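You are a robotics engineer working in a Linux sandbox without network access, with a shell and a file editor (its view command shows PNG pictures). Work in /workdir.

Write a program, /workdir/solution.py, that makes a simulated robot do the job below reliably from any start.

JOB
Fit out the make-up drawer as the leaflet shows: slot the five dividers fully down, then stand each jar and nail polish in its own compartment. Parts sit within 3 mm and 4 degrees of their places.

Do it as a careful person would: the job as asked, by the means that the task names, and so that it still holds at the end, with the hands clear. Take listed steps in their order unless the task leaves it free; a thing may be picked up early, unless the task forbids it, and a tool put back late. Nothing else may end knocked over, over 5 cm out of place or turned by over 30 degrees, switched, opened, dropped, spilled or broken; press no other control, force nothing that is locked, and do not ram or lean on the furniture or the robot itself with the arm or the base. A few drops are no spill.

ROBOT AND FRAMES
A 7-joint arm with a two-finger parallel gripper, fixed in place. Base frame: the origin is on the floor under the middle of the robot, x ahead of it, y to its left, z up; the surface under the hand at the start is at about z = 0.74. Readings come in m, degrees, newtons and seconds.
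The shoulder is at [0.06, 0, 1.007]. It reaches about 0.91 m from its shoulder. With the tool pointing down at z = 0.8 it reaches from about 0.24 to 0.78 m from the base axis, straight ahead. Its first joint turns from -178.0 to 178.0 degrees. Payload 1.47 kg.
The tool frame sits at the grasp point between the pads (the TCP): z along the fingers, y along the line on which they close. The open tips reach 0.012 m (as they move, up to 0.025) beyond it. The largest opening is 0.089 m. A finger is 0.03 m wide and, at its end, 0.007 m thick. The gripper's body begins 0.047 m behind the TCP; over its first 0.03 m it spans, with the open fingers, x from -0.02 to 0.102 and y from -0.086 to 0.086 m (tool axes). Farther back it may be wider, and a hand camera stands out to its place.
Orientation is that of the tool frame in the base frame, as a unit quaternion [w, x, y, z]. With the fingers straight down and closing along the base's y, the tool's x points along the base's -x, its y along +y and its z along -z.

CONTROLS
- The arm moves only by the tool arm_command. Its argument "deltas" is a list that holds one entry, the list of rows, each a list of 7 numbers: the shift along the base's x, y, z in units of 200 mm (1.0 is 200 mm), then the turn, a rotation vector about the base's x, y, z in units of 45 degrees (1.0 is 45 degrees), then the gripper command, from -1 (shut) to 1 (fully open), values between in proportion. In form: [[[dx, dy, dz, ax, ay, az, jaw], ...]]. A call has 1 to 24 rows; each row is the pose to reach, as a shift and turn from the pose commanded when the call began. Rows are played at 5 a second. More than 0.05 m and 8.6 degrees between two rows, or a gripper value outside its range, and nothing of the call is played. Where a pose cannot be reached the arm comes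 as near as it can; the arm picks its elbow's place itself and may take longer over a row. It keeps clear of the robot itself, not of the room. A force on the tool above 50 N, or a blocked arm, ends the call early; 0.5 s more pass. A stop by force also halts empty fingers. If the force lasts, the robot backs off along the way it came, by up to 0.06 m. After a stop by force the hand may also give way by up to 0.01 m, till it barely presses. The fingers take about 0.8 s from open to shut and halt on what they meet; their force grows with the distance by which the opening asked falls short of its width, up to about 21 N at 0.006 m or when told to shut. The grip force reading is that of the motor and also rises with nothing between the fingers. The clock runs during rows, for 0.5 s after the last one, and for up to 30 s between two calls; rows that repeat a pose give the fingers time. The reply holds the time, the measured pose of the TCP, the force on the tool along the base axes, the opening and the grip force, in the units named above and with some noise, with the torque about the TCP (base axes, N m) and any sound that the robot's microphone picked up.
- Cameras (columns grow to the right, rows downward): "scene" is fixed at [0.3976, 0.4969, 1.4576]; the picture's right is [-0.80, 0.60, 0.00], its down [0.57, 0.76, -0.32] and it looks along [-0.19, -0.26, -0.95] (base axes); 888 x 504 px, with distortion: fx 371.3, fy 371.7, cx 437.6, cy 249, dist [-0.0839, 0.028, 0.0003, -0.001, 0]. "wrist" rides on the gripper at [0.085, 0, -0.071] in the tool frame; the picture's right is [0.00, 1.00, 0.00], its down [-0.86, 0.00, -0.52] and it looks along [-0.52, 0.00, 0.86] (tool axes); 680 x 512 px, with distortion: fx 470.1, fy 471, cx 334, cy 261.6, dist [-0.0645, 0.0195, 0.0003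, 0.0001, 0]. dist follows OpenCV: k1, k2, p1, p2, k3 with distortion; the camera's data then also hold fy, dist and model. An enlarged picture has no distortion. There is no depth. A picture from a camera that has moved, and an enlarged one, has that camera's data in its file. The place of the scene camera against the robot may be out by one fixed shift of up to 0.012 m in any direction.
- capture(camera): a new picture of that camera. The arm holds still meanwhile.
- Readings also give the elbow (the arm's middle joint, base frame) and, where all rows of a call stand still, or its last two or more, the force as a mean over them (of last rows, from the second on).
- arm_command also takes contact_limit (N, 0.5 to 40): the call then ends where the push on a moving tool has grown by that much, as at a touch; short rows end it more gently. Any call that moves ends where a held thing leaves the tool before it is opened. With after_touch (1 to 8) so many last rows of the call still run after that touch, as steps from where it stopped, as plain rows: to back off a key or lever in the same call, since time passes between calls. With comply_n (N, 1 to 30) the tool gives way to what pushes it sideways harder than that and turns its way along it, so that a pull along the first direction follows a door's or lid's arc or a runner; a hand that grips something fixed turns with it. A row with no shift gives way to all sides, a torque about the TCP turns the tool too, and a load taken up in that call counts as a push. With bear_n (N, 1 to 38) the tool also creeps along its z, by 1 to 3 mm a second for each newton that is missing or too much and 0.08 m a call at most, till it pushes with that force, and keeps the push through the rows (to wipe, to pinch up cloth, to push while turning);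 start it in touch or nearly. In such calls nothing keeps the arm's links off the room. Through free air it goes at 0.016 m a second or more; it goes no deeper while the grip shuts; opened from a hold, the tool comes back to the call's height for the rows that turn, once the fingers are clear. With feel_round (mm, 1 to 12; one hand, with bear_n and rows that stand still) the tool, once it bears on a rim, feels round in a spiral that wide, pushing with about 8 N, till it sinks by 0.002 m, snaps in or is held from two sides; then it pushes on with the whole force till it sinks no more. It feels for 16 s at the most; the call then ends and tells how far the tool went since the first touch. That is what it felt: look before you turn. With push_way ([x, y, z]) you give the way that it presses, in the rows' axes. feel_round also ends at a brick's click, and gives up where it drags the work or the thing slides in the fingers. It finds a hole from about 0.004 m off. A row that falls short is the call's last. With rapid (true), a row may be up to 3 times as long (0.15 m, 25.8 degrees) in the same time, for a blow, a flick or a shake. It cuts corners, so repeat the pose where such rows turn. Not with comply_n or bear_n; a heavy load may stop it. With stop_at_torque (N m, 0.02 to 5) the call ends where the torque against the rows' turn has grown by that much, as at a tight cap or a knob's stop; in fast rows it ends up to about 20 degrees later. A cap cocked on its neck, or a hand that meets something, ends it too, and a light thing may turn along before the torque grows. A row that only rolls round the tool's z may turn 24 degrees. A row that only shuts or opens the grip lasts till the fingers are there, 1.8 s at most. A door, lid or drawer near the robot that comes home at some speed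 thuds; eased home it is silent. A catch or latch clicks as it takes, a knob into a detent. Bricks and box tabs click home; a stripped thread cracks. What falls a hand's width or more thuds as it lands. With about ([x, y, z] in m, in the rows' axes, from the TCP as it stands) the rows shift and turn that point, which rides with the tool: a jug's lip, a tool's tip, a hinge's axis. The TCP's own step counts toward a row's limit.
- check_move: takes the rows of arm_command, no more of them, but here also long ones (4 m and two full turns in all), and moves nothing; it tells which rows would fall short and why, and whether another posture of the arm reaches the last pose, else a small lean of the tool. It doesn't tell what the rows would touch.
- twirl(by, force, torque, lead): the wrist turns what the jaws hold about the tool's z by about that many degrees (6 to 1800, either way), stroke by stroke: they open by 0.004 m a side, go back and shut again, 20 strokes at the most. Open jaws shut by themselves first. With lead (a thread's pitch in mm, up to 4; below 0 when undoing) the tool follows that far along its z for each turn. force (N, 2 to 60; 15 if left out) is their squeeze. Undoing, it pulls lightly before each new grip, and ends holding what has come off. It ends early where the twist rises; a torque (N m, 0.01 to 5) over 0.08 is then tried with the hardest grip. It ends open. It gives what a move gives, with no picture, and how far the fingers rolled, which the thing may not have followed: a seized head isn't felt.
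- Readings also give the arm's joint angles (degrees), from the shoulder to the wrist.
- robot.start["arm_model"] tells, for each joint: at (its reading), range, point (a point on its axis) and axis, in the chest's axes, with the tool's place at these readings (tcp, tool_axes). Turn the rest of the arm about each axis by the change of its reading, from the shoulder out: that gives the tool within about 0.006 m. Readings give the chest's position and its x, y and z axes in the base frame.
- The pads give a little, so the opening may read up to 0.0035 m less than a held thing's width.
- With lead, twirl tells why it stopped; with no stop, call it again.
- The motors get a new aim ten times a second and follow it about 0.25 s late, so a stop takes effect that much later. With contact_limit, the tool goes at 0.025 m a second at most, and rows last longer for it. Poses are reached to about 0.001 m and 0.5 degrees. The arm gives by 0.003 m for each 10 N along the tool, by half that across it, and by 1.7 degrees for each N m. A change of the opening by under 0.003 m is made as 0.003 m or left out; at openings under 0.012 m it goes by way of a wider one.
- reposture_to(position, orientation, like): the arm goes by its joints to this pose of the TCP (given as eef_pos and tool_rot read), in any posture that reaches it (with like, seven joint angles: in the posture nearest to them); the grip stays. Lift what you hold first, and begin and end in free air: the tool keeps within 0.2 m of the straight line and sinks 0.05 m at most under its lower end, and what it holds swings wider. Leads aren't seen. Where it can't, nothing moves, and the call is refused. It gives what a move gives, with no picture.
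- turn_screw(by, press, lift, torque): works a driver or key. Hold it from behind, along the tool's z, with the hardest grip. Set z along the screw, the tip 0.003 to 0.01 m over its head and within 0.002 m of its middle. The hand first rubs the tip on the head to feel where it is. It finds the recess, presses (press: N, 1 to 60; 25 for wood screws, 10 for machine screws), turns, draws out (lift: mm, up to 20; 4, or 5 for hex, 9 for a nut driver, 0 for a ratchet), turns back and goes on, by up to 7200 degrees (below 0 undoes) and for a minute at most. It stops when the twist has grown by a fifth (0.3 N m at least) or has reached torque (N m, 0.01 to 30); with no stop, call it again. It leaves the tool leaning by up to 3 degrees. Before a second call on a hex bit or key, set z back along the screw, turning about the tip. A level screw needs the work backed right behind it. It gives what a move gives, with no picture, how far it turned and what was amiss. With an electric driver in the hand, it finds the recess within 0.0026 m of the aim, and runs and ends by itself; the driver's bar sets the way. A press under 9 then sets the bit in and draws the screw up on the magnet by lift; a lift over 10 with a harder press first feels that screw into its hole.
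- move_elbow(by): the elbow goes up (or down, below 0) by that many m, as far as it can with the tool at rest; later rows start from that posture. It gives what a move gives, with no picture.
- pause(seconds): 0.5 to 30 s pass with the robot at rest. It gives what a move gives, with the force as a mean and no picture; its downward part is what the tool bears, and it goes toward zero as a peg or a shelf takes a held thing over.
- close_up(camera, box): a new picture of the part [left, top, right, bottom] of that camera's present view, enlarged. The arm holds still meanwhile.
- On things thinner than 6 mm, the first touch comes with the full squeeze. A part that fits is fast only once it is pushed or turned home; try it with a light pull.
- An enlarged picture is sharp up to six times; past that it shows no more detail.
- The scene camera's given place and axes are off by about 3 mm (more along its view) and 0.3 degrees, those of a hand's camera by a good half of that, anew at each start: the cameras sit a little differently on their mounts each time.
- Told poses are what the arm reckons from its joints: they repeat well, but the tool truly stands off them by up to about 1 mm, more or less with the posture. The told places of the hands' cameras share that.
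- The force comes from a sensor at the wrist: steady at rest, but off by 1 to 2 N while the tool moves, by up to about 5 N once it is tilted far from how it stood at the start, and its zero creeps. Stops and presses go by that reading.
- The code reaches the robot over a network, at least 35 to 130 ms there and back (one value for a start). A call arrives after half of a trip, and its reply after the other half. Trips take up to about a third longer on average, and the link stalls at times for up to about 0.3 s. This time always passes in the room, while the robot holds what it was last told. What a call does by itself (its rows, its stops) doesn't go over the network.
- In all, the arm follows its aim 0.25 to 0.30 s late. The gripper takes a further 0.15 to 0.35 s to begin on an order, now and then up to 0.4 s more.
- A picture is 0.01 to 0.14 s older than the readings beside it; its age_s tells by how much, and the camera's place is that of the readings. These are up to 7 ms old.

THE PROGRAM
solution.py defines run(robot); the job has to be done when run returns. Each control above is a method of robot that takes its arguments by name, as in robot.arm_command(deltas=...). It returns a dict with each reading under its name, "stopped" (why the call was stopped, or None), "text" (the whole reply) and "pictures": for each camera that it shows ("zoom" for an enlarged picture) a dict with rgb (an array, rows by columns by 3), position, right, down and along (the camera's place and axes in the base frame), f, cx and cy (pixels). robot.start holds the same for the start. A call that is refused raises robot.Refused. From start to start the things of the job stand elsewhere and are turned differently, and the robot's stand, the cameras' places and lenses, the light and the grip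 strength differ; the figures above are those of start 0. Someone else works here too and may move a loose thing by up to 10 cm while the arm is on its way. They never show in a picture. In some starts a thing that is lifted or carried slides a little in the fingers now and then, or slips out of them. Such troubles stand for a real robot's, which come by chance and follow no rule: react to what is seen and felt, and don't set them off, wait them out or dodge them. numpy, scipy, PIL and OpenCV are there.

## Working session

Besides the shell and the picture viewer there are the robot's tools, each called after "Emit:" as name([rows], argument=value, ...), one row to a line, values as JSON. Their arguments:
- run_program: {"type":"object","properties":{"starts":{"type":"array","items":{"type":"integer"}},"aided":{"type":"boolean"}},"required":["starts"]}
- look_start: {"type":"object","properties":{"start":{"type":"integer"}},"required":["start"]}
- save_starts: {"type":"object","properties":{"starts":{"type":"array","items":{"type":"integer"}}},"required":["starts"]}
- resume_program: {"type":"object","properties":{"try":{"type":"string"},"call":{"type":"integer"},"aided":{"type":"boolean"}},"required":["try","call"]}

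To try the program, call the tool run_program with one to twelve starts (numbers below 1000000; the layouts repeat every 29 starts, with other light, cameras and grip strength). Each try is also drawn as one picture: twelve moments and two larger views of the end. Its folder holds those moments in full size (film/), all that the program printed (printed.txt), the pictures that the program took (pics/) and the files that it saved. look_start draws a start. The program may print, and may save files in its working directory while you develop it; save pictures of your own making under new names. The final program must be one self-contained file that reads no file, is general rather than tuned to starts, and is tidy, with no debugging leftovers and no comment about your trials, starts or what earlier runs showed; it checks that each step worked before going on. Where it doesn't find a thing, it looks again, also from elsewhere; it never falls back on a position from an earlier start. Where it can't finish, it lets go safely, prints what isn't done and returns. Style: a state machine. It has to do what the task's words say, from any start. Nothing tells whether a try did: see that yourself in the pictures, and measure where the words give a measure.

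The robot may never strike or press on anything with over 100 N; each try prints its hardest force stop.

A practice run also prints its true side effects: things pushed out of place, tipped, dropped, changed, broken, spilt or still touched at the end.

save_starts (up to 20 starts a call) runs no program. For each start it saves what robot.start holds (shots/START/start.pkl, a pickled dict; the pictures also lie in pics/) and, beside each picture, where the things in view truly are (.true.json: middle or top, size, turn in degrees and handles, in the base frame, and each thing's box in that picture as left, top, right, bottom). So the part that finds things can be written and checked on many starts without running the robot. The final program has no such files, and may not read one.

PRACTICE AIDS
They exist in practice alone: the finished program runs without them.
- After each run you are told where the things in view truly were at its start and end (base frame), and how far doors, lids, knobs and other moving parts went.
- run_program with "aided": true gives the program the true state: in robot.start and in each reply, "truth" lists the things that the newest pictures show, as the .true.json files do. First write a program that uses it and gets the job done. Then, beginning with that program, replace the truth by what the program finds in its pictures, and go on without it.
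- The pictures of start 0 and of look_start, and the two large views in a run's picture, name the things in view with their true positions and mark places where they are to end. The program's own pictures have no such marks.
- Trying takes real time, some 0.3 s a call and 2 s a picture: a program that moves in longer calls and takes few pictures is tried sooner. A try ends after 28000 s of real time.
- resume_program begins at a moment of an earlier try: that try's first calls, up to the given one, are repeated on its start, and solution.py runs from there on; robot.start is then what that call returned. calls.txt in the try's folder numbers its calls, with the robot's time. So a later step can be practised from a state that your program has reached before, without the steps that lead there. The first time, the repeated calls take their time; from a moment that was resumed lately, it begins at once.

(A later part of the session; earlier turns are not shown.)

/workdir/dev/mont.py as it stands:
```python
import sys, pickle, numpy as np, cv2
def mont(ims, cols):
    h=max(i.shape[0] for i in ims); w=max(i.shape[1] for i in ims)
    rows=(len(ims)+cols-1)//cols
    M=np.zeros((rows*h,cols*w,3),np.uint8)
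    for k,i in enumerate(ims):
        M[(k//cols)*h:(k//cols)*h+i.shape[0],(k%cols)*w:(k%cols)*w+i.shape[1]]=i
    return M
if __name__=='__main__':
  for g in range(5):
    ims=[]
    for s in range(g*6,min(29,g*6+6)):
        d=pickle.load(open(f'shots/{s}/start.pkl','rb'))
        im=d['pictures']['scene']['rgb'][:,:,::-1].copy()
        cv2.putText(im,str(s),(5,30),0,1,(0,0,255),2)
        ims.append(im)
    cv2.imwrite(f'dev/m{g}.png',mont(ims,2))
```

```bash
cd /workdir; cat dev/src/p5_plan.py dev/src/p6_slot.py dev/wrap.py
```

```text
# ---------------------------------------------------------------- planning how to take and set down

@dataclass
class Grasp:
    """The tool's pose in a part's frame, and the part's width between the pads."""
    tool: np.ndarray
    width: float


@dataclass
class Move:
    """An item's way to `target`. It is round, so one hold is two grasps: one there and one here."""
    taking: Grasp
    opening: float
    setting: Grasp
    target: np.ndarray
    final: bool
    slight: bool


RELEASE = 0.005
PITCHES = (0, 12, -12, 24, -24, -36, -45, 36, 45, -54, 54, -66, 66, -78, 78, -90, 90, -105, 105, 120, 135, 144)


def pad_grasp(anchor, width, pitch, inset, offset=0.0):
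    """The pads meet the anchor point `inset` behind their tips and `offset` beside their middle."""
    axes = axes_from((np.cos(pitch), 0, np.sin(pitch)), (np.sin(pitch), 0, -np.cos(pitch)))
    return Grasp(make_pose(anchor - axes @ (offset, 0, tip_reach(width) - inset), axes), width)


def item_grasps(item, final):
    """Ways to hold an item, the most upright first. In the drawer it is held by its lid or cap."""
    low, high, radius = item.cylinders[-1]
    pitches = np.array(PITCHES) * DEG
    if item.kind != 'jar':
        for pitch in pitches:
            inset = 0.008 if abs(pitch) < 30 * DEG else 0.005
            height = low + 0.005 + inset * abs(np.cos(pitch)) + PAD_HALF * abs(np.sin(pitch))
            yield pad_grasp(UP * height, 2 * radius, pitch, inset)
    elif final:
        for pitch, depth, offset in product(pitches[:3], (0.008, 0.005), (0, 0.0075, -0.0075, 0.011, -0.011)):
            yield pad_grasp(UP * (high - depth), 2 * radius, pitch, 0.005, offset)
    if not final:
        _, high, radius = item.cylinders[0]
        for inset, pitch in product((0.008, 0.003), pitches):
            yield pad_grasp(UP * high * (0.45 + 0.25 * np.cos(pitch)), 2 * radius, pitch, inset)


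def backed(tool, distance):
    return shifted(tool, -tool[:3, 2] * distance)


def stand_off(tool):
    """The pose from which the tool closes in along its fingers."""
    return backed(tool, -0.05 / tool[2, 2])


def spins(pose, grasp):
    """The grasp turned about the axis of an item at a pose, in all ways that keep the hand above it."""
    for angle in np.arange(0, 360, 15 if abs(pose[2, 2]) > 0.5 else 7.5) * DEG:
        spun = replace(grasp, tool=level_pose((0, 0, 0), angle) @ grasp.tool)
        axes = (pose @ spun.tool)[:3, :3]
        if axes[2, 2] < -np.cos(56 * DEG) and abs(axes[2, 1]) < 0.45:
            yield spun


class Planner:
    """Finds a grasp that suits both the place where an item is and a place where it can go.

    After failures it prefers other choices."""

    def __init__(self, kinematics, item, things, board, failures):
        self.kinematics, self.item, self.things, self.board = kinematics, item, things, board
        self.whims, self.boldness = np.random.default_rng(failures), min(failures, 3)
        self.clutter = Body(np.array([(0.38, -1, -0.01, 1, 1, 0.04, OTHER),
                                      (-1, -1, -0.01, -0.37, 1, 0.055, OTHER)]), board.pose)

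    def room(self, tool, opening):
        """Clearance; all but the fingers also stays over whatever may lie beyond the board's ends."""
        skin = hand_points(round(opening, 3))
        above = self.clutter.distance(apply(tool, skin[skin[:, 2] < -0.04]))
        return min(clearance(tool, opening, self.things), above)

    def strain(self, tool):
        """A small penalty for a turned wrist, a roll and leaning inward, in units of clearance."""
        values = self.kinematics.polar(tool)
        whim = 0.0005 * self.boldness * self.whims.random()
        return 0.0003 * abs(values[3]) + 0.002 * values[5] + 0.015 * abs(tool[2, 1]) + whim

    def best(self, options, need):
        """Of options (room, dislike, tool, grasp), the best grasp with enough room and in reach."""
        for room, _, tool, grasp in sorted(options, key=lambda o: self.strain(o[2]) - o[0] + o[1]):
            if room >= need and self.kinematics.reaches(tool, stand_off(tool), shifted(tool, UP * 0.07)):
                return grasp
        return None

    def taking(self, grasp, need):
        """The grasp's best turn at the item, and the widest opening that there is room for."""
        for play in (0.022, 0.012, RELEASE):
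            opening, spare, options = grasp.width + play, (play - RELEASE) / 8, []
            for spun in spins(self.item.pose, grasp):
                tool = self.item.pose @ spun.tool
                room = min(0.01, self.room(tool, grasp.width))
                for distance in (0, 0.015, 0.03, 0.05):
                    if room >= need:
                        room = min(room, self.room(backed(tool, distance), opening) - spare)
                options.append((room, 0.0, tool, spun))
            spun = self.best(options, need)
            if spun:
                return spun, opening
        return None

    def setting(self, grasp, target, need, taken, stiffness):
        """The grasp's best turn at a target; `stiffness` weighs against turning the hand on the way."""
        options = []
        for spun in spins(target, grasp):
            tool = target @ spun.tool
            room = min(0.008, *(self.room(shifted(tool, UP * d), grasp.width + RELEASE) for d in (0, 0.012)))
            options.append((room, stiffness * gap(tool, self.item.pose @ taken.tool)[1], tool, spun))
        return self.best(options, need)

    def plan(self, targets, final, need):
        slight = final and gap(self.item.pose, targets[0])[0] < 0.012
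        for grasp in item_grasps(self.item, final):
            if any(next(spins(target, grasp), None) for target in targets):
                taken = self.taking(grasp, need)
                for target in targets if taken else ():
                    setting = self.setting(grasp, target, need if final else 0.004, taken[0], 0.02 if slight else 0.0003)
                    if setting:
                        return Move(*taken, setting, target, final, slight)
        return None

    def free_spots(self):
        """Clear places on the board, the roomiest and nearest first."""
        rated = []
        for x, y in product(np.arange(-0.30, 0.301, 0.025), np.arange(-0.125, 0.126, 0.025)):
            spot = apply(self.board.pose, (x, y, 0))
            rim = (spot + UP * 0.035)[None]
            room = min(thing.distance(rim) for thing in self.things if thing is not self.board)
            if room > 0.055 and self.board.distance(rim) > 0.034 and 0.44 < np.hypot(*spot[:2]) < 0.66:
                effort = 0.1 * np.linalg.norm(spot - self.item.middle) + 0.3 * abs(np.hypot(*spot[:2]) - 0.52)
                rated.append((effort - min(room, 0.09) + 0.02 * self.boldness * self.whims.random(), spot))
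        spots = []
        for _, spot in sorted(rated, key=lambda r: r[0]):
            if all(np.linalg.norm(spot - other) > 0.06 for other in spots):
                spots.append(spot)
        return spots[:4]

    def lying_places(self, spots, standing):
        """Poses for the item on its side, top toward the robot, from which it can be stood up."""
        _, length, radius = self.item.cylinders[0]
        for swing, spot in product((45 * DEG, -45 * DEG, 0, 90 * DEG, -90 * DEG), spots):
            axis = -heading(np.arctan2(spot[1], spot[0]) + swing)
            pose = make_pose(spot + UP * radius - axis * length / 2, axes_from(UP, axis))
            if Planner(self.kinematics, self.item.at(pose), self.things, self.board, 0).plan(standing, False, 0.002):
                yield pose

    def next_move(self, place):
        """Straight to its place; else upright onto a free spot; else laid there."""
        upright = tilt_of(self.item.pose) < 2 * DEG
        move = upright and (self.plan([place], True, 0.0015) or self.plan([place], True, 0.0))
        spots = [] if move else self.free_spots()
        standing = [make_pose(spot) for spot in spots]
        for need in (0.0015, 0.0, -0.002):
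            move = (move or self.plan(standing, False, need)
                    or self.plan(list(islice(self.lying_places(spots, standing), 3)), False, need))
        if not move:
            raise Trouble('there is no way to take it')
        return move


# ---------------------------------------------------------------- feeling a divider into its slots

HOVER = 0.09


def dead_band(value, width):
    return np.sign(value) * np.maximum(abs(value) - width, 0)


class Slotting:
    """Lowers a held divider in short steps, giving way to side forces and backing off from snags."""
    NEAR_SEAT, MOST_SNAGS = 0.022, 16

    def __init__(self, arm, hold, seat, length):
        self.arm, self.grasp, self.seat, self.half = arm, invert(hold), seat, length / 2
        self.height, self.drag, self.sweep, self.zero = HOVER - 0.002, 0.0, 0.0007, None

    @property
    def tool(self):
        return shifted(self.seat @ self.grasp, UP * self.height)

    def sense(self, rise):
        """Rise or sink, then read force and torque at the middle of the divider's lower edge."""
        self.height += rise
        self.arm.settle(self.tool)
        force, torque = (self.arm.wrench - self.zero) @ self.seat[:3, :3]
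        torque += np.cross(self.grasp[:3, 3] + UP * DIVIDER_HEIGHT / 2, force)
        note('h', self.height * 1e3, force.round(1), torque.round(2))
        return force, torque

    def comply(self, force, torque):
        give = np.clip(0.0003 * dead_band(force[:2], 0.5), -0.0012, 0.0012)
        self.seat = nudge(self.seat, [*give, 0, 0, 0, 0.0003 * dead_band(torque[2], 0.05) / self.half ** 2])

    def clear_snag(self, force, torque):
        """Lift a little. Drag on the way up means that it is wedged; else the push tells where to go."""
        eased, eased_torque = self.sense(0.003)
        self.drag, push = max(0.0, -eased[2]), force - eased
        if self.drag > 0.6:
            mean_torque = (torque + eased_torque) / 2
            self.comply((force + eased) / 2, mean_torque)
            change = [0, 0, 0, 0, 0.5 * DEG * np.sign(dead_band(mean_torque[1], 0.04)), 0]
        else:
            # The arm gives slantwise, so a flat touch by itself pushes the tool toward the shoulder.
            outward = unit(self.seat[:3, 3] * (1, 1, 0)) @ self.seat[:3, :2]
            shift = 0.0008 * np.sign(dead_band(push[:2] + 0.25 * push[2] * outward, max(0.45, 0.35 * push[2])))
            away = np.sign(dead_band(torque[1] - eased_torque[1], 0.06))
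            if self.height > LINER_TOP + 0.003 and away:
                shift[0] = away * (0.0008 if shift[0] * away > 0 else 0.0015)
            elif not shift.any() and push[2] > 1.8:
                shift[1], self.sweep = self.sweep, -self.sweep - 0.0007 * np.sign(self.sweep)
            elif not shift.any():
                self.drag = push[2]
            change = [*shift, 0, 0, 0, 0]
        note('SNAG', self.drag, np.array(change))
        self.seat = nudge(self.seat, change)
        self.arm.settle(self.tool)

    def lower(self):
        """Go down to the floor. Returns how far over its seat the divider seems to have stopped."""
        self.arm.true_up(self.tool)
        self.zero, snags, first = self.arm.wrench, 0, self.seat
        while self.height > -0.012 and snags < self.MOST_SNAGS and gap(self.seat, first)[0] < 0.008:
            force, torque = self.sense(-0.0025 if self.height > self.NEAR_SEAT else -0.0035)
            if self.height > self.NEAR_SEAT and force[2] > self.drag + 0.9:
                snags += 1
                self.clear_snag(force, torque)
            elif force[2] > 7:
                self.height = self.arm.pose[2, 3] - (self.seat @ self.grasp)[2, 3]
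                self.arm.settle(self.tool)
                note('seated', self.height * 1e3, snags, (invert(first) @ self.seat)[:3, 3] * 1e3)
                return self.height
            else:
                self.comply(force, torque)
        raise Trouble('the divider does not go in')


# ======== development wrapper (not part of the final program)
import pickle as _pk
_LOG = []
_LAST = {}


def _fmt(x):
    if isinstance(x, Fit) and x.pose is None:
        return 'Fit(None)'
    if isinstance(x, Fit):
        return 'Fit(%s yaw %.2f tilt %.2f sup %.2f n %d sig %s)' % ((x.pose[:3, 3] * 1e3).round(1), yaw_of(x.pose) / DEG, tilt_of(x.pose) / DEG, x.support, x.count, np.r_[x.sigma[:3] * 1e3, x.sigma[3:] / DEG].round(2))
    if isinstance(x, dict) and 'eef_pos' in x:
        return 'R(%s F%s T%s w%.1f ff%s %s)' % ((np.array(x['eef_pos']) * 1e3).round(1), x['force'], x['torque'], x['gripper_width'] * 1e3, x['finger_force'], x['stopped'] or '')
    if isinstance(x, np.ndarray) and x.shape == (4, 4):
        return 'P(%s yaw %.2f tilt %.1f)' % ((x[:3, 3] * 1e3).round(1), yaw_of(x) / DEG, tilt_of(x) / DEG)
    if isinstance(x, np.ndarray) and x.shape == (6,):
        return str(np.r_[x[:3] * 1e3, x[3:] / DEG].round(2))
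    if isinstance(x, np.ndarray):
        return str(x.round(4))
    if isinstance(x, float):
        return '%.4g' % x
    return str(x)


def note(*what):
    _LOG.append('[%d] ' % _LAST.get('n', 0) + ' '.join(_fmt(w) for w in what))


class _Proxy:
    def __init__(self, robot):
        self._r, self.start, self.Refused, self.calls = robot, robot.start, robot.Refused, []

    def __getattr__(self, name):
        def call(**kw):
            _LAST['n'] = len(self.calls) + 1
            try:
                r = getattr(self._r, name)(**kw)
            except self.Refused as e:
                self.calls.append((name, kw, 'refused: %s' % e))
                note('REFUSED', name, e)
                raise
            keep = dict(r)
            keep['pictures'] = {c: {k: v for k, v in p.items() if k != 'rgb'} for c, p in r['pictures'].items()}
            self.calls.append((name, kw, keep))
            if r.get('stopped') and 'contact_limit' not in kw:
                note('STOP', name, r['stopped'])
            for line in r['text'].split('\n'):
                if any(w in line for w in ('sound', 'heard', 'thud', 'click', 'out of reach')):
                    note('TEXT', line)
            return r
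        return call


_run = run


def run(robot):
    import traceback, time
    proxy = _Proxy(robot)
    for name, f in list(vars(Job).items()):
        if callable(f) and f.__code__.co_argcount == 1 and not name.startswith('_') and name not in ('run', 'fitted_drawer', 'obstacles', 'holding', 'scene', 'surroundings', 'choose', 'report', 'aim_over_place', 'variation'):
            def wrapped(self, f=f, name=name):
                note('==', name, getattr(self.part, 'name', ''))
                try:
                    return f(self)
                except Trouble as e:
                    note('TROUBLE', name, e)
                    raise
            wrapped.__name__ = name
            setattr(Job, name, wrapped)
    t0 = time.process_time()
    try:
        _run(proxy)
    except Exception:
        note(traceback.format_exc())
        print('CRASH', traceback.format_exc()[-400:])
    note('cpu', time.process_time() - t0)
    open('log.txt', 'w').write('\n'.join(_LOG) + '\n')
    _pk.dump((robot.start, proxy.calls), open('calls.pkl', 'wb'))
```

```bash
cd /workdir; cat dev/src/p7_job.py
```

```text
# ---------------------------------------------------------------- the job

# How far each part of a pose may be off (x, y, z, then the turns about them) when it is fitted.
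LEVEL = (0.02, 0.02, 0.0005, 0.1 * DEG, 0.1 * DEG, 3 * DEG)
LOOSE = (0.02, 0.02, 0.004, 0.5 * DEG, 0.5 * DEG, 3 * DEG)
IN_RACK = (0.01, 0.005, 0.0005, 0.2 * DEG, 0.1 * DEG, 2 * DEG)
WIDE = (14, 8, 4, 2.5, 2)

ALL_GREEN = Body(np.array([(-2, -2, TABLE_Z, 2, 2, BOARD_Z, GREEN)]), np.eye(4))
HALF_TURN = level_pose((0, 0, 0), np.pi)
UPSIDE_DOWN = make_pose(axes=turn((np.pi, 0, 0)))
TOLERANCE = 0.0025
LEAST_SUPPORT = {'jar': 0.55, 'nail polish': 0.42}


@dataclass(eq=False)
class Part:
    """A divider or an item: its model, and its place in the drawer's frame."""
    name: str
    kind: str
    model: object
    place: np.ndarray = None
    done: bool = False
    picks: int = 0
    failures: int = 0
    missed_at: np.ndarray = None


class Job:
    MOST_TROUBLES, MOST_PICKS = 30, 8

    def __init__(self, robot):
        self.arm = Arm(robot)
        self.kinematics = self.arm.kinematics
        self.drawer = self.board = self.plan = None
        self.leaflets, self.dividers, self.items = [], [], []
        self.drawer_found = self.calibrated = self.surveyed = self.inspected = False
        self.part = self.move = self.hold = self.taken_at = None
        self.close_views, self.troubles = [], []

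    def run(self):
        state = self.choose
        while state:
            try:
                state = state()
            except (Trouble, self.arm.robot.Refused) as trouble:
                self.troubles.append(str(trouble))
                state = self.recover if len(self.troubles) < self.MOST_TROUBLES + 4 else None
        self.report()

    def report(self):
        missing = [p.name for p in self.dividers + self.items if not p.done]
        if missing or not self.dividers:
            print('Not done:', ', '.join(missing) if self.dividers else 'any of it', '-', *self.troubles[-1:])
        else:
            print('The drawer is fitted out.')

    # -- what is known of the scene

    def fitted_drawer(self):
        """The drawer with the dividers that are in it."""
        boxes = [placed_boxes(d.model.boxes, d.place) for d in self.dividers if d.done]
        return Body(np.vstack([self.drawer.boxes, *boxes]), self.drawer.pose)

    def surroundings(self, but=None):
        """All things that have been found, apart from the drawer and its dividers."""
        parts = [d for d in self.dividers if not d.done] + self.items
        things = [p.model for p in parts if p is not but and p.model.pose is not None]
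        return [thing for thing in (self.board, *self.leaflets, *things) if thing]

    def scene(self, but=None):
        return [self.fitted_drawer(), *self.surroundings(but)]

    def in_drawer(self, x, y, z):
        return apply(self.drawer.pose, (x, y, z))

    @property
    def back(self):
        """The direction from the drawer's front to its back."""
        return yaw_of(self.drawer.pose) + np.pi / 2

    # -- looking

    @property
    def variation(self):
        """A turn that gives other views after a failure."""
        return (0, 35, -35)[self.part.failures % 3] * DEG

    def look(self, target, distance, yaw, lean=0.0):
        """A picture of the target from the hand, which leans and turns further if it has to."""
        for swing, more in product((0, 40, -40, 90, -90, 180), range(0, 46, 5)):
            pose = camera_aim(target, distance, yaw + swing * DEG, lean + more * DEG)
            if self.kinematics.reaches(pose) and clearance(pose, FULL_OPENING, self.scene()) > 0.02:
                self.arm.travel(pose)
                self.arm.grip(FULL_OPENING)
                return self.arm.view()
        raise Trouble('there is no pose to look from')

    def track_drawer(self, view, spread=LEVEL):
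        """Fit the drawer in a view, searching for it if it has been moved. What is in it goes along."""
        drawer, others = self.fitted_drawer(), self.surroundings() if self.board else [ALL_GREEN]
        fit = fit_thing([view], drawer, spread, others)
        if fit.support < 0.6:
            pose, _ = seek_body(view, drawer, 0.12, 24 * DEG)
            fit = max(fit, fit_thing([view], drawer.at(pose), spread, others, WIDE), key=lambda f: f.count)
        note('drawer', fit)
        self.drawer_found = fit.support > 0.5 and fit.count >= 30
        if not self.drawer_found:
            raise Trouble('the drawer is not seen')
        self.drawer.pose = level_pose((*fit.pose[:2, 3], BOARD_Z), yaw_of(fit.pose))
        for part in self.dividers + self.items:
            if part.done:
                part.model.pose = self.drawer.pose @ part.place
        return fit

    def locate(self, part, views, wanted):
        """Find an item in some views and put its model there. Returns how well it fits, or zero."""
        others = self.scene(part)
        fit = locate_item(views, part.model, others, wanted)
        note('locate', part.name, fit)
        if fit.support < LEAST_SUPPORT[part.kind]:
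            return 0.0
        part.model.pose = grounded(part.model.at(fit.pose), [self.drawer, self.board])
        part.model.pose = refit_item(views, part.model, others).pose
        return fit.support

    def misplacement(self, part):
        """Look straight down on an item in the drawer. Returns how far it stands from its place."""
        view = self.look((self.drawer.pose @ part.place)[:3, 3], 0.27, self.back + self.variation, 31 * DEG)
        self.track_drawer(view)
        place = self.drawer.pose @ part.place
        fit = refit_item([view], part.model.at(place), self.scene(part))
        note('placed', part.name, fit, apply(invert(self.drawer.pose), fit.pose[:3, 3]) - part.place[:3, 3])
        if fit.support < 0.6:
            raise Trouble(f'the {part.name} does not stand in its compartment')
        part.model.pose = fit.pose
        return gap(fit.pose, place)[0]

    # -- states: what comes next

    def choose(self):
        """Name the first step that is still to be done. An item that fails twice waits for the others."""
        waiting = ([d for d in self.dividers if not d.done][:1]
                   or sorted((i for i in self.items if not i.done), key=lambda i: i.failures // 2))
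        self.part = next((p for p in waiting if p.picks < self.MOST_PICKS), None)
        if len(self.troubles) >= self.MOST_TROUBLES or (waiting and not self.part):
            return self.withdraw
        if not self.drawer_found:
            return self.find_drawer
        if not self.calibrated:
            return self.calibrate_camera
        if not self.plan:
            return self.read_leaflet
        if not self.board:
            return self.find_rack
        if self.part in self.dividers:
            return self.find_divider
        if not self.surveyed:
            return self.survey_items
        if self.part:
            return self.find_item
        return self.withdraw if self.inspected else self.inspect

    def recover(self):
        """After a trouble: put back what is held, and get the hand into free air."""
        arm, part = self.arm, self.part
        if part:
            part.failures += 1
        if self.hold is not None and arm.holding:
            arm.carry(shifted(self.taken_at, UP * 0.05), max(self.taken_at[2, 3] + HOVER, 0.90), 0.06)
            arm.feel(shifted(self.taken_at, -UP * 0.003), 5)
            part.model.pose = arm.pose @ self.hold
            self.release(arm.opening + 0.010)
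        elif self.hold is not None:
            fallen = arm.pose @ self.hold
            part.model.pose, self.hold = shifted(fallen, UP * (BOARD_Z - fallen[2, 3])), None
        arm.move(arm.raised(arm.aim, Arm.TRAVEL_Z), 0.015)
        return self.choose

    def withdraw(self):
        self.arm.move(self.arm.raised(self.arm.aim, 1.0, self.arm.free_radius))
        return None

    # -- states: getting to know the scene

    def find_drawer(self):
        """Search the scene camera's picture first, then look round with the hand."""
        arm, views = self.arm, []
        start = np.arctan2(arm.pose[1, 3], arm.pose[0, 3])
        for swing in (None, 0, -45, 45, -90, 90, -135, 135):
            if swing is not None:
                arm.travel(camera_aim(0.55 * heading(start + swing * DEG) + BOARD_Z * UP, 0.5,
                                      start + swing * DEG, 31 * DEG))
            pose, score = seek_drawer(arm.view('scene' if swing is None else 'wrist'))
            note('seek', pose, score)
            if score > 0.55:
                self.drawer = Body(drawer_boxes(), pose)
                view = self.look(self.in_drawer(0, 0.02, 0), 0.45, self.back, 31 * DEG)
                self.drawer.pose, score = seek_body(view, self.fitted_drawer(), 0.12, 24 * DEG)
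                note('seek', self.drawer.pose, score)
                if score > 0.6:
                    self.track_drawer(view, LOOSE)
                    return self.choose
        raise Trouble('the drawer is not found')

    def calibrate_camera(self):
        """Views of the drawer from several sides tell how the hand's camera really sits."""
        fits = []
        for distance, side, lean in ((0.45, 0, 31), (0.29, 90, 10), (0.29, -90, 10), (0.29, 0, 10)):
            view = self.look(self.in_drawer(0, 0, 0.02), distance, self.back + side * DEG, lean * DEG)
            fits.append(self.track_drawer(view, LOOSE))
        self.arm.mounting = calibrate(fits)
        note('mounting', self.arm.mounting)
        self.track_drawer(view)
        self.calibrated = True
        return self.choose

    def find_leaflet(self, x, y):
        """Look for a leaflet that stands about there, in the drawer's frame. It becomes an obstacle."""
        view = self.look(self.in_drawer(0.92 * x, y + 0.03, 0.07), 0.47, self.back, 62 * DEG)
        pose, score = seek_leaflet(view, self.drawer.pose @ level_pose((x, y, TABLE_Z - BOARD_Z), 0))
        note('leaflet', pose, score)
        if score < 0.62:
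            return None
        self.leaflets.append(Body(np.array([(-CARD_HALF, 0, -0.1, CARD_HALF, CARD_HEIGHT, 0, OTHER)]), pose @ CARD))
        return view, pose

    def read_leaflet(self):
        for y, x in product((0.24, 0.31, 0.17), (0, -0.12, 0.12)):
            self.leaflets = []
            found = self.find_leaflet(x, y)
            if found:
                view, pose = found
                self.plan = read_plan(self.arm.close_up(view, plan_corners(pose)), pose)
                note('plan', self.plan)
            if self.plan:
                self.arm.free_radius = pose[:3, 3] @ pose[:3, 1] - 0.07
                x, y, _ = apply(invert(self.drawer.pose), pose[:3, 3])
                self.find_leaflet(x + 2 * CARD_HALF + 0.06, y + 0.04)
                return self.choose
        raise Trouble('the leaflet cannot be read')

    def find_rack(self):
        """Fit the board, which carries the rack with the dividers."""
        rack = [placed_boxes(divider_boxes(kind), rack_pose(x)) for kind, x in RACK]
        board = Body(np.vstack([board_boxes(), *rack]), self.drawer.pose)
        views = [self.look(self.in_drawer(0.26, 0.02, 0), 0.47, self.back, 31 * DEG)]
        for x in (-0.24, -0.14, -0.34):
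            views.append(self.look(self.in_drawer(x, 0.02, 0), 0.47, self.back, 31 * DEG))
            pose, _ = seek_body(views[-1], board, 0.14, 24 * DEG, WHITE)
            fit = fit_thing(views, board.at(pose), LEVEL, [self.drawer], WIDE)
            note('board', fit)
            if fit.support > 0.6:
                self.board = Body(board_boxes(), level_pose((*fit.pose[:2, 3], BOARD_Z), yaw_of(fit.pose)))
                self.dividers = [Part(f'{kind} divider', kind, Body(divider_boxes(kind), self.board.pose @ rack_pose(x)))
                                 for kind, x in RACK]
                self.items = [Part(f'{colour} {kind}', kind, Turned(colour, kind, None),
                                   make_pose((*self.plan[colour], FLOOR_TOP))) for colour, kind in ITEMS]
                return self.choose
        raise Trouble('the rack is not found')

    # -- taking and aiming, for all parts

    def take(self, tool, grasp, opening):
        """Close in from just above, grip, check the width and lift."""
        arm = self.arm
        self.part.picks += 1
        if arm.feel(tool, 5, 0.004):
            arm.move(backed(arm.aim, 0.03), 0.01)
            raise Trouble('the fingers met something')
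        arm.grip(0.0)
        note('gripped', arm.reading)
        if not arm.holding or not -0.005 < arm.opening - grasp.width < 0.002:
            arm.grip(opening)
            raise Trouble('the part is not between the fingers')
        self.hold, self.taken_at = invert(grasp.tool), tool
        arm.move(shifted(tool, UP * 0.02), 0.007)

    def release(self, opening):
        self.hold = None
        self.arm.grip(opening)

    def tool_over(self, pose, height):
        """The tool's pose with the held part at a height over a pose."""
        return shifted(pose @ invert(self.hold), UP * height)

    def aim_over_place(self):
        """Follow the drawer until the held part hangs over its place."""
        part, arm = self.part, self.arm
        for _ in range(4):
            part.model.pose = arm.pose @ self.hold
            self.track_drawer(arm.view())
            place = self.drawer.pose @ part.place
            if np.linalg.norm((place - part.model.pose)[:2, 3]) < 0.008:
                return place
            arm.carry(self.tool_over(place, HOVER), arm.aim[2, 3], 0.0)
        raise Trouble('the drawer does not stay put')

    # -- states: dividers

    def find_divider(self):
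        part = self.part
        pose = part.model.pose = self.board.pose @ rack_pose(RACK[self.dividers.index(part)][1])
        view = self.look(pose[:3, 3] + UP * 0.02, 0.29, yaw_of(pose), 31 * DEG)
        fit = fit_thing([view], part.model, IN_RACK, self.scene(part))
        note('divider', fit)
        if fit.support < 0.7:
            note('LOST')
            self.look(pose[:3, 3], 0.45, yaw_of(pose), 31 * DEG)
            self.look(self.in_drawer(0, 0, 0), 0.45, self.back, 31 * DEG)
            return self.withdraw
        part.model.pose = level_pose((*fit.pose[:2, 3], BOARD_Z + DIVIDER_HEIGHT / 2), yaw_of(fit.pose))
        return self.pick_divider

    def pick_divider(self):
        part, arm = self.part, self.arm
        for lean in np.arange(0, 41, 4) * DEG:
            grasp = pad_grasp(np.array([0.012 * np.tan(lean), 0, 0]), DIVIDER_THICK, lean, 0.0)
            tool = part.model.pose @ grasp.tool
            if self.kinematics.reaches(tool, shifted(tool, UP * 0.06)):
                break
        note('lean', lean / DEG)
        arm.travel(shifted(tool, UP * 0.06))
        arm.grip(0.018)
        arm.true_up(shifted(tool, UP * 0.035))
        fit = fit_thing([arm.view()], part.model, (0.0002, *IN_RACK[1:]), self.scene(part), reaches=WIDE)
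        note('hover', fit)
        if fit.support < 0.6 or gap(fit.pose, part.model.pose)[0] > 0.003:
            raise Trouble('the divider has moved')
        self.take(tool, grasp, 0.018)
        arm.move(shifted(tool, UP * 0.06), 0.015)
        return self.carry_divider

    def carry_divider(self):
        part = self.part
        taken = [d.place[:3, 3] for d in self.dividers if d.done and d.kind == part.kind]
        slot = next(s for s in slot_poses(part.kind) if not any(np.allclose(s[:3, 3], t) for t in taken))
        options = []
        for place in (slot, slot @ HALF_TURN):
            tool = self.tool_over(self.drawer.pose @ place, 0)
            if self.kinematics.reaches(tool, shifted(tool, UP * HOVER)):
                options.append((abs(self.kinematics.polar(tool)[3]), place))
        if not options:
            raise Trouble('the slot is out of reach')
        part.place = min(options, key=lambda o: o[0])[1]
        hover = self.tool_over(self.drawer.pose @ part.place, HOVER)
        self.arm.carry(hover, hover[2, 3], 0.06)
        return self.slot_divider

    def slot_divider(self):
        part, arm = self.part, self.arm
        stop_height = Slotting(arm, self.hold, self.aim_over_place(), DIVIDER_LENGTH[part.kind]).lower()
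        self.release(0.014)
        arm.move(shifted(arm.aim, UP * 0.06))
        part.model.pose = self.drawer.pose @ part.place
        part.done = stop_height < 0.0012
        return self.choose if part.done else self.press_divider

    def press_divider(self):
        """Press on its top edge near both ends with the shut fingers; that also tells its height."""
        part, arm = self.part, self.arm
        heights = []
        for x in np.array((-1, 1, -1)) * (DIVIDER_LENGTH[part.kind] / 2 - 0.035):
            press = pad_grasp(np.array([x, 0, DIVIDER_HEIGHT / 2]), 0.0, 0.0, 0.0)
            tool = min((part.model.pose @ press.tool @ spin for spin in (np.eye(4), HALF_TURN)),
                       key=lambda t: abs(wrap(self.kinematics.polar(t)[3] - 0.3)))
            if not heights:
                arm.travel(shifted(tool, UP * 0.05))
                arm.grip(0.0)
            arm.move(shifted(tool, UP * 0.05))
            arm.feel(shifted(tool, -UP * 0.006), 10)
            heights.append(arm.pose[2, 3] - tool[2, 3])
            arm.move(shifted(tool, UP * 0.05))
        note('pressed', np.array(heights) * 1e3)
        if max(heights[1:]) > 0.002:
            raise Trouble('the divider is not fully down')
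        part.done = True
        return self.choose

    # -- states: jars and nail polishes

    def overview(self, x):
        return self.look(self.in_drawer(x, -0.01, 0), 0.46, self.back - np.pi / 2 + self.variation, 31 * DEG)

    def survey_items(self):
        views = [self.overview(x) for x in (0.10, 0.32)]
        self.track_drawer(views[0])
        for part in self.items:
            self.locate(part, views, lambda seed: True)
        self.surveyed = True
        return self.choose

    def search_item(self):
        """Look over the whole table for an item, though not again where it was just missed."""
        part, views = self.part, []
        missed_at, part.missed_at = part.missed_at, None
        for x in (0.32, 0.10, -0.12, -0.34, 0.5):
            views.append(self.overview(x))
            if x == 0.10:
                self.track_drawer(views[-1])
            if len(views) > 1 and self.locate(
                    part, views[-2:], lambda seed: missed_at is None or np.linalg.norm(seed - missed_at) > 0.025):
                return self.find_item
        raise Trouble(f'the {part.name} is not found')

    def find_item(self):
        """Close views from two sides, and from above if need be, give the item's place and posture."""
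        part = self.part
        if part.model.pose is None:
            return self.search_item
        middle, support = part.model.middle, 0.0
        azimuth = np.arctan2(middle[1], middle[0]) + self.variation
        self.close_views = []
        for side, lean in ((-55, 0), (55, 0), (0, 31)):
            self.close_views.append(self.look(middle, 0.27, azimuth + side * DEG, lean * DEG))
            if side >= 0 and support < 0.75:
                support = self.locate(part, self.close_views, lambda seed: np.linalg.norm(seed - middle) < 0.16)
            if support >= 0.75:
                break
        if not support:
            part.model.pose, part.missed_at = None, middle
            raise Trouble(f'the {part.name} is not where it was')
        if np.linalg.norm(part.model.middle - middle) > 0.04:
            raise Trouble(f'the {part.name} has moved')
        in_place = gap(part.model.pose, self.drawer.pose @ part.place)[0] < 0.012
        return self.check_item if in_place and tilt_of(part.model.pose) < 2 * DEG else self.plan_move

    def plan_move(self):
        part = self.part
        planner = Planner(self.kinematics, part.model, self.scene(part), self.board, part.failures)
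        self.move = planner.next_move(self.drawer.pose @ part.place)
        note('move', self.move.final, part.model.pose @ self.move.taking.tool, self.move.target @ self.move.setting.tool, self.move.opening, self.move.taking.tool[:3, 3] * 1e3, 180 - tilt_of(self.move.taking.tool) / DEG, self.move.slight)
        return self.pick_item

    def pick_item(self):
        """Take it. Before a slight move it has just been measured; else a last look comes first."""
        part, arm, move = self.part, self.arm, self.move
        arm.grip(move.opening)
        arm.travel(stand_off(part.model.pose @ move.taking.tool))
        if not move.slight:
            view, others = arm.view(), self.scene(part)
            fit = refit_item([view], part.model, others)
            note('hover', fit)
            if fit.support < 0.3 or np.linalg.norm(part.model.at(fit.pose).middle - part.model.middle) > 0.005:
                raise Trouble(f'the {part.name} has moved')
            part.model.pose = refit_item([view, *self.close_views], part.model, others).pose
            note('refined', part.model.pose)
        tool = part.model.pose @ move.taking.tool
        arm.true_up(backed(tool, 0.03))
        self.take(tool, move.setting, move.opening)
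        return self.set_item if move.slight else self.carry_item

    def carry_item(self):
        arm, move = self.arm, self.move
        hover = self.tool_over(move.target, HOVER)
        if max(tilt_of(pose @ UPSIDE_DOWN) for pose in (arm.aim, hover)) > 28 * DEG:
            arm.travel(hover)
        else:
            arm.carry(hover, max(hover[2, 3], 0.90), 0.03)
        if move.final:
            move.target = self.aim_over_place()
        arm.true_up(self.tool_over(move.target, HOVER - 0.015))
        return self.set_item

    def set_item(self):
        """Lower the item until it touches, and let go."""
        part, arm, move = self.part, self.arm, self.move
        if not arm.feel(self.tool_over(move.target, 0.008), 4, 0.005):
            arm.true_up(arm.aim)
            arm.feel(self.tool_over(move.target, -0.006), 3.5, 0.0015)
        height = (arm.pose @ self.hold - move.target)[2, 3]
        note('set', arm.pose @ self.hold, (arm.pose @ self.hold - move.target)[:3, 3] * 1e3, arm.reading)
        if height > 0.02:
            raise Trouble(f'something is in the way of the {part.name}')
        self.release(move.setting.width + RELEASE)
        part.model.pose = move.target
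        arm.move(shifted(arm.aim, UP * 0.025), 0.008)
        return self.check_item if move.final else self.choose

    def check_item(self):
        """Measure it from above; if it stands off its place, it is moved by that much."""
        part = self.part
        part.done = self.misplacement(part) < min(TOLERANCE, 0.0015 + 0.0002 * part.picks)
        return self.choose if part.done or part.picks >= self.MOST_PICKS else self.plan_move

    def inspect(self):
        """A last look at each thing in the drawer."""
        for part in self.items:
            self.part, part.done = part, False
            part.done = self.misplacement(part) < TOLERANCE
        self.inspected = all(part.done for part in self.items)
        return self.choose


def note(*what):
    pass


def run(robot):
    Job(robot).run()
```

```bash
cd /workdir; ls runs/016_start174 runs/016_start174/pics | head -80; tail -30 runs/016_start174/log.txt; cat runs/016_start174/printed.txt | tail -30; cat dev/dv.py dev/lg.sh dev/ev.py
```

```text
runs/016_start174:
calls.pkl
calls.txt
film
film.png
log.txt
pics
printed.txt
solution.py

runs/016_start174/pics:
000_scene.json
000_scene.png
000_wrist.json
000_wrist.png
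001_scene.json
001_scene.png
005_wrist.json
005_wrist.png
007_wrist.json
007_wrist.png
010_wrist.json
010_wrist.png
012_wrist.json
012_wrist.png
015_wrist.json
015_wrist.png
017_wrist.json
017_wrist.png
018_zoom.json
018_zoom.png
021_wrist.json
021_wrist.png
023_wrist.json
023_wrist.png
026_wrist.json
026_wrist.png
029_wrist.json
029_wrist.png
039_wrist.json
039_wrist.png
049_wrist.json
049_wrist.png
124_wrist.json
124_wrist.png
132_wrist.json
132_wrist.png
141_wrist.json
141_wrist.png
203_wrist.json
203_wrist.png
211_wrist.json
211_wrist.png
220_wrist.json
220_wrist.png
266_wrist.json
266_wrist.png
272_wrist.json
272_wrist.png
281_wrist.json
281_wrist.png
331_wrist.json
331_wrist.png
337_wrist.json
337_wrist.png
346_wrist.json
346_wrist.png
348_wrist.json
348_wrist.png
350_wrist.json
350_wrist.png
[269] h 36 [ 0.  -0.3  0.3] [ 0.03  0.01 -0.01]
[270] h 33.5 [-0.1 -0.2  0.2] [ 0.04 -0.02 -0.01]
[271] h 31 [ 0.  -0.1  0.2] [ 0.03 -0.02 -0.02]
[272] h 28.5 [ 0.1 -0.1  0.2] [ 0.02  0.01 -0.02]
[273] h 26 [-0.1 -0.1  0.3] [ 0.02 -0.02 -0.02]
[274] h 23.5 [-0.1 -0.1  0.2] [ 0.04 -0.01 -0.02]
[275] h 21 [ 0.  -0.1  0.4] [ 0.06  0.   -0.02]
[276] h 17.5 [ 0.  -0.1  0.1] [ 0.05 -0.01 -0.02]
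[277] h 14 [ 0.1 -0.1  0.2] [ 0.04  0.03 -0.02]
[278] h 10.5 [ 0.1 -0.1  0.1] [ 0.03  0.02 -0.02]
[279] h 7 [-0.1 -0.1  0.1] [ 0.03 -0.   -0.03]
[280] h 3.5 [ 0.2 -0.6  0.4] [ 0.09 -0.01 -0.05]
[281] h -4.597e-14 [ 0.1 -0.4  0.1] [ 0.05 -0.   -0.03]
[282] h -3.5 [-2.1 -1.6  6. ] [ 0.08 -0.02 -0.05]
[283] h -7 [-3.  -2.3 10.7] [ 0.08  0.01 -0.07]
[284] seated -0.1718 1 [-1.2747 -0.3715  0.    ]
[286] == find_divider short divider
[290] divider Fit([ 75.9 640.8 769.5] yaw 43.50 tilt 0.00 sup 1.00 n 48 sig [0.23 0.12 0.4  0.2  0.1  0.1 ])
[290] == pick_divider short divider
[290] lean 0
[296] hover Fit([ 76.2 640.6 769.3] yaw 43.47 tilt 0.01 sup 1.00 n 43 sig [0.19 0.08 0.22 0.2  0.1  0.05])
[298] gripped R([ 76.5 640.8 793.5] F[0.3, -0.3, 0.1] T[0.04, 0.03, 0.01] w4.1 ff18.8 )
[300] STOP arm_command stopped in row 4: the held thing left the tool; the commanded pose is now the measured one
[300] TROUBLE pick_divider stopped in row 4: the held thing left the tool; the commanded pose is now the measured one
[300] == recover short divider
[301] == find_divider short divider
[304] divider Fit([ 77.7 638.9 769. ] yaw 42.30 tilt 0.00 sup 0.40 n 19 sig [9.99 0.22 0.5  0.2  0.1  0.12])
[304] LOST
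[308] == withdraw short divider
[308] cpu 11.23
Not done: short divider, pink jar, yellow jar, blue jar, teal nail polish, purple nail polish, red nail polish - stopped in row 4: the held thing left the tool; the commanded pose is now the measured one
import sys,pickle,glob,json,os; sys.path.insert(0,'/workdir/dev')
from sol import *
from mont import mont
class Run:
    def __init__(self,d):
        self.d=d; self.start,self.calls=pickle.load(open(d+'/calls.pkl','rb')); self.log=open(d+'/log.txt').read()
        caps=[i for i,(n,k,r) in enumerate(self.calls) if isinstance(r,dict) and r['pictures']]
        files=sorted(f for f in glob.glob(d+'/pics/*.png') if not os.path.basename(f).startswith('000'))
        files.sort(key=lambda f:int(os.path.basename(f).split('_')[0]))
        self.files=dict(zip([c+1 for c in caps],files[len(files)-len(caps):]))
        import re
        m=re.search(r'mounting \[(.*)\]',self.log)
        self.mounting=np.array(m.group(1).split(),float)*[1e-3,1e-3,1e-3,DEG,DEG,DEG] if m else np.zeros(6)
    def reading(self,n):
        k=n-1
        while not(isinstance(self.calls[k][2],dict) and 'eef_pos' in self.calls[k][2]): k-=1
        return self.calls[k][2]
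    def tool(self,n):
        r=self.reading(n); w,x,y,z=r['tool_rot']; return make_pose(r['eef_pos'],Rotation.from_quat([x,y,z,w]).as_matrix())
    def truth(self,n): return self.calls[n-1][2].get('truth',[])
    def view(self,n):
        cam,p=list(self.calls[n-1][2]['pictures'].items())[0]
        v=View({**p,'rgb':cv2.imread(self.files[n])[:,:,::-1].copy()})
        if cam=='wrist':
            v.correct(self.mounting)
            for (low,high),side in product(finger_boxes(self.reading(n)['gripper_width']),(1,-1)):
                v.hide(apply(self.tool(n),corners(np.subtract(low,0.001),np.add(high,0.001))*(1,side,1)))
        return v
    def fitpose(self,tag,before=10**9):
        import re
        ms=[m for m in re.finditer(r'\[(\d+)\] %s (?:Fit|P)\(\[([^\]]*)\] yaw (\S+)'%tag,self.log) if int(m.group(1))<=before]
        m=ms[-1]; p=np.array(m.group(2).split(),float)/1e3
        return level_pose(p,float(m.group(3))*DEG)
def draw(view,fit=None,k=0,scale=1):
    im=view.rgb[:,:,::-1].astype(np.uint8).copy()
    im[view.hidden>0]//=2
    im=cv2.resize(im,None,fx=scale,fy=scale)
    for f in (fit if isinstance(fit,list) else [fit]):
      if f is not None:
        for m in f.marks:
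            if m.view is view:
                for p,e in zip(m.pixels,m.misses(f.pose)):
                    cv2.circle(im,tuple(((p+.5)*scale-.5).round().astype(int)),1,(0,255,0) if abs(e)<1 else (0,0,255),-1)
    return im
import re
def scene_of(r,before=10**9,dividers=True):
    D=r.fitpose('drawer',before); D[2,3]=BOARD_Z; B=r.fitpose('board'); B[2,3]=BOARD_Z
    dr=Body(np.vstack([drawer_boxes()]+[placed_boxes(divider_boxes(k),p) for k in('long','short') for p in slot_poses(k) if dividers]),D)
    L=[]
    for m in re.finditer(r'leaflet P\(\[([^\]]*)\] yaw (\S+) tilt \S+ (\S+)',r.log):
        if float(m.group(3))>0.62: L.append(Body(np.array([(-CARD_HALF, 0, -0.1, CARD_HALF, CARD_HEIGHT, 0, OTHER)]),level_pose(np.array(m.group(1).split(),float)/1e3,float(m.group(2))*DEG)@CARD))
    return dr,Body(board_boxes(),B),L
def truths(r,upto=10**9):
    T={}
    for n,(name,kw,x) in enumerate(r.calls,1):
        if n<=upto and isinstance(x,dict) and x.get('pictures'):
            for t in x.get('truth',[]): T[t['name']]=t
    return T
#!/bin/bash
# lg.sh dir [pattern to start from] [lines]
grep -vE "^\[[0-9]+\] h " runs/$1/log.txt | sed -E 's/ sig \[[^]]*\]//; s/ +/ /g; s/stopped in row ([0-9]+): the force.*/STOP \1/' | awk -v p="${2:-.}" '$0~p{f=1} f' | head -${3:-60} | cut -c1-${4:-190}
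import sys; sys.path.insert(0,'/workdir/dev')
from dv import *
from collections import Counter
for d in sorted(glob.glob('runs/%s_*'%sys.argv[1])):
    r=Run(d); T=truths(r); s=d[5:]+' '
    if 'make-up drawer' in T:
        t=T['make-up drawer']; D=r.fitpose('drawer'); yaw=yaw_of(D)
        c=np.array(t['centre'])+0.0125*heading(yaw+np.pi/2); D=level_pose((c[0],c[1],BOARD_Z),yaw)
        for c,k in ITEMS:
            t=T.get(c+' '+k)
            if t:
                p=apply(invert(D),t['centre']); e=min((p[:2]-q for q in np.array(COMPARTMENTS)),key=np.linalg.norm)
                s+='%s(%.1f,%.1f) '%(c[0:2],*e*1e3) if np.linalg.norm(e)<.02 else c[:2]+'-- '
    s+=' snags '+','.join(m.group(2) for m in re.finditer(r'seated (\S+) (\d+)',r.log))+' stops '+','.join('%.1f'%float(m.group(1)) for m in re.finditer(r'seated (\S+) (\d+)',r.log))
    s+=' picks %d cpu %s'%(r.log.count('gripped'),re.search(r'cpu (\S+)',r.log).group(1))
    print(s)
    for k,v in Counter(re.findall(r'TROUBLE (.*)',r.log)+re.findall(r'\] (REFUSED.*|TEXT.*|pressed.*|LOST)',r.log)).items(): print('      ',v,k[:150])
```

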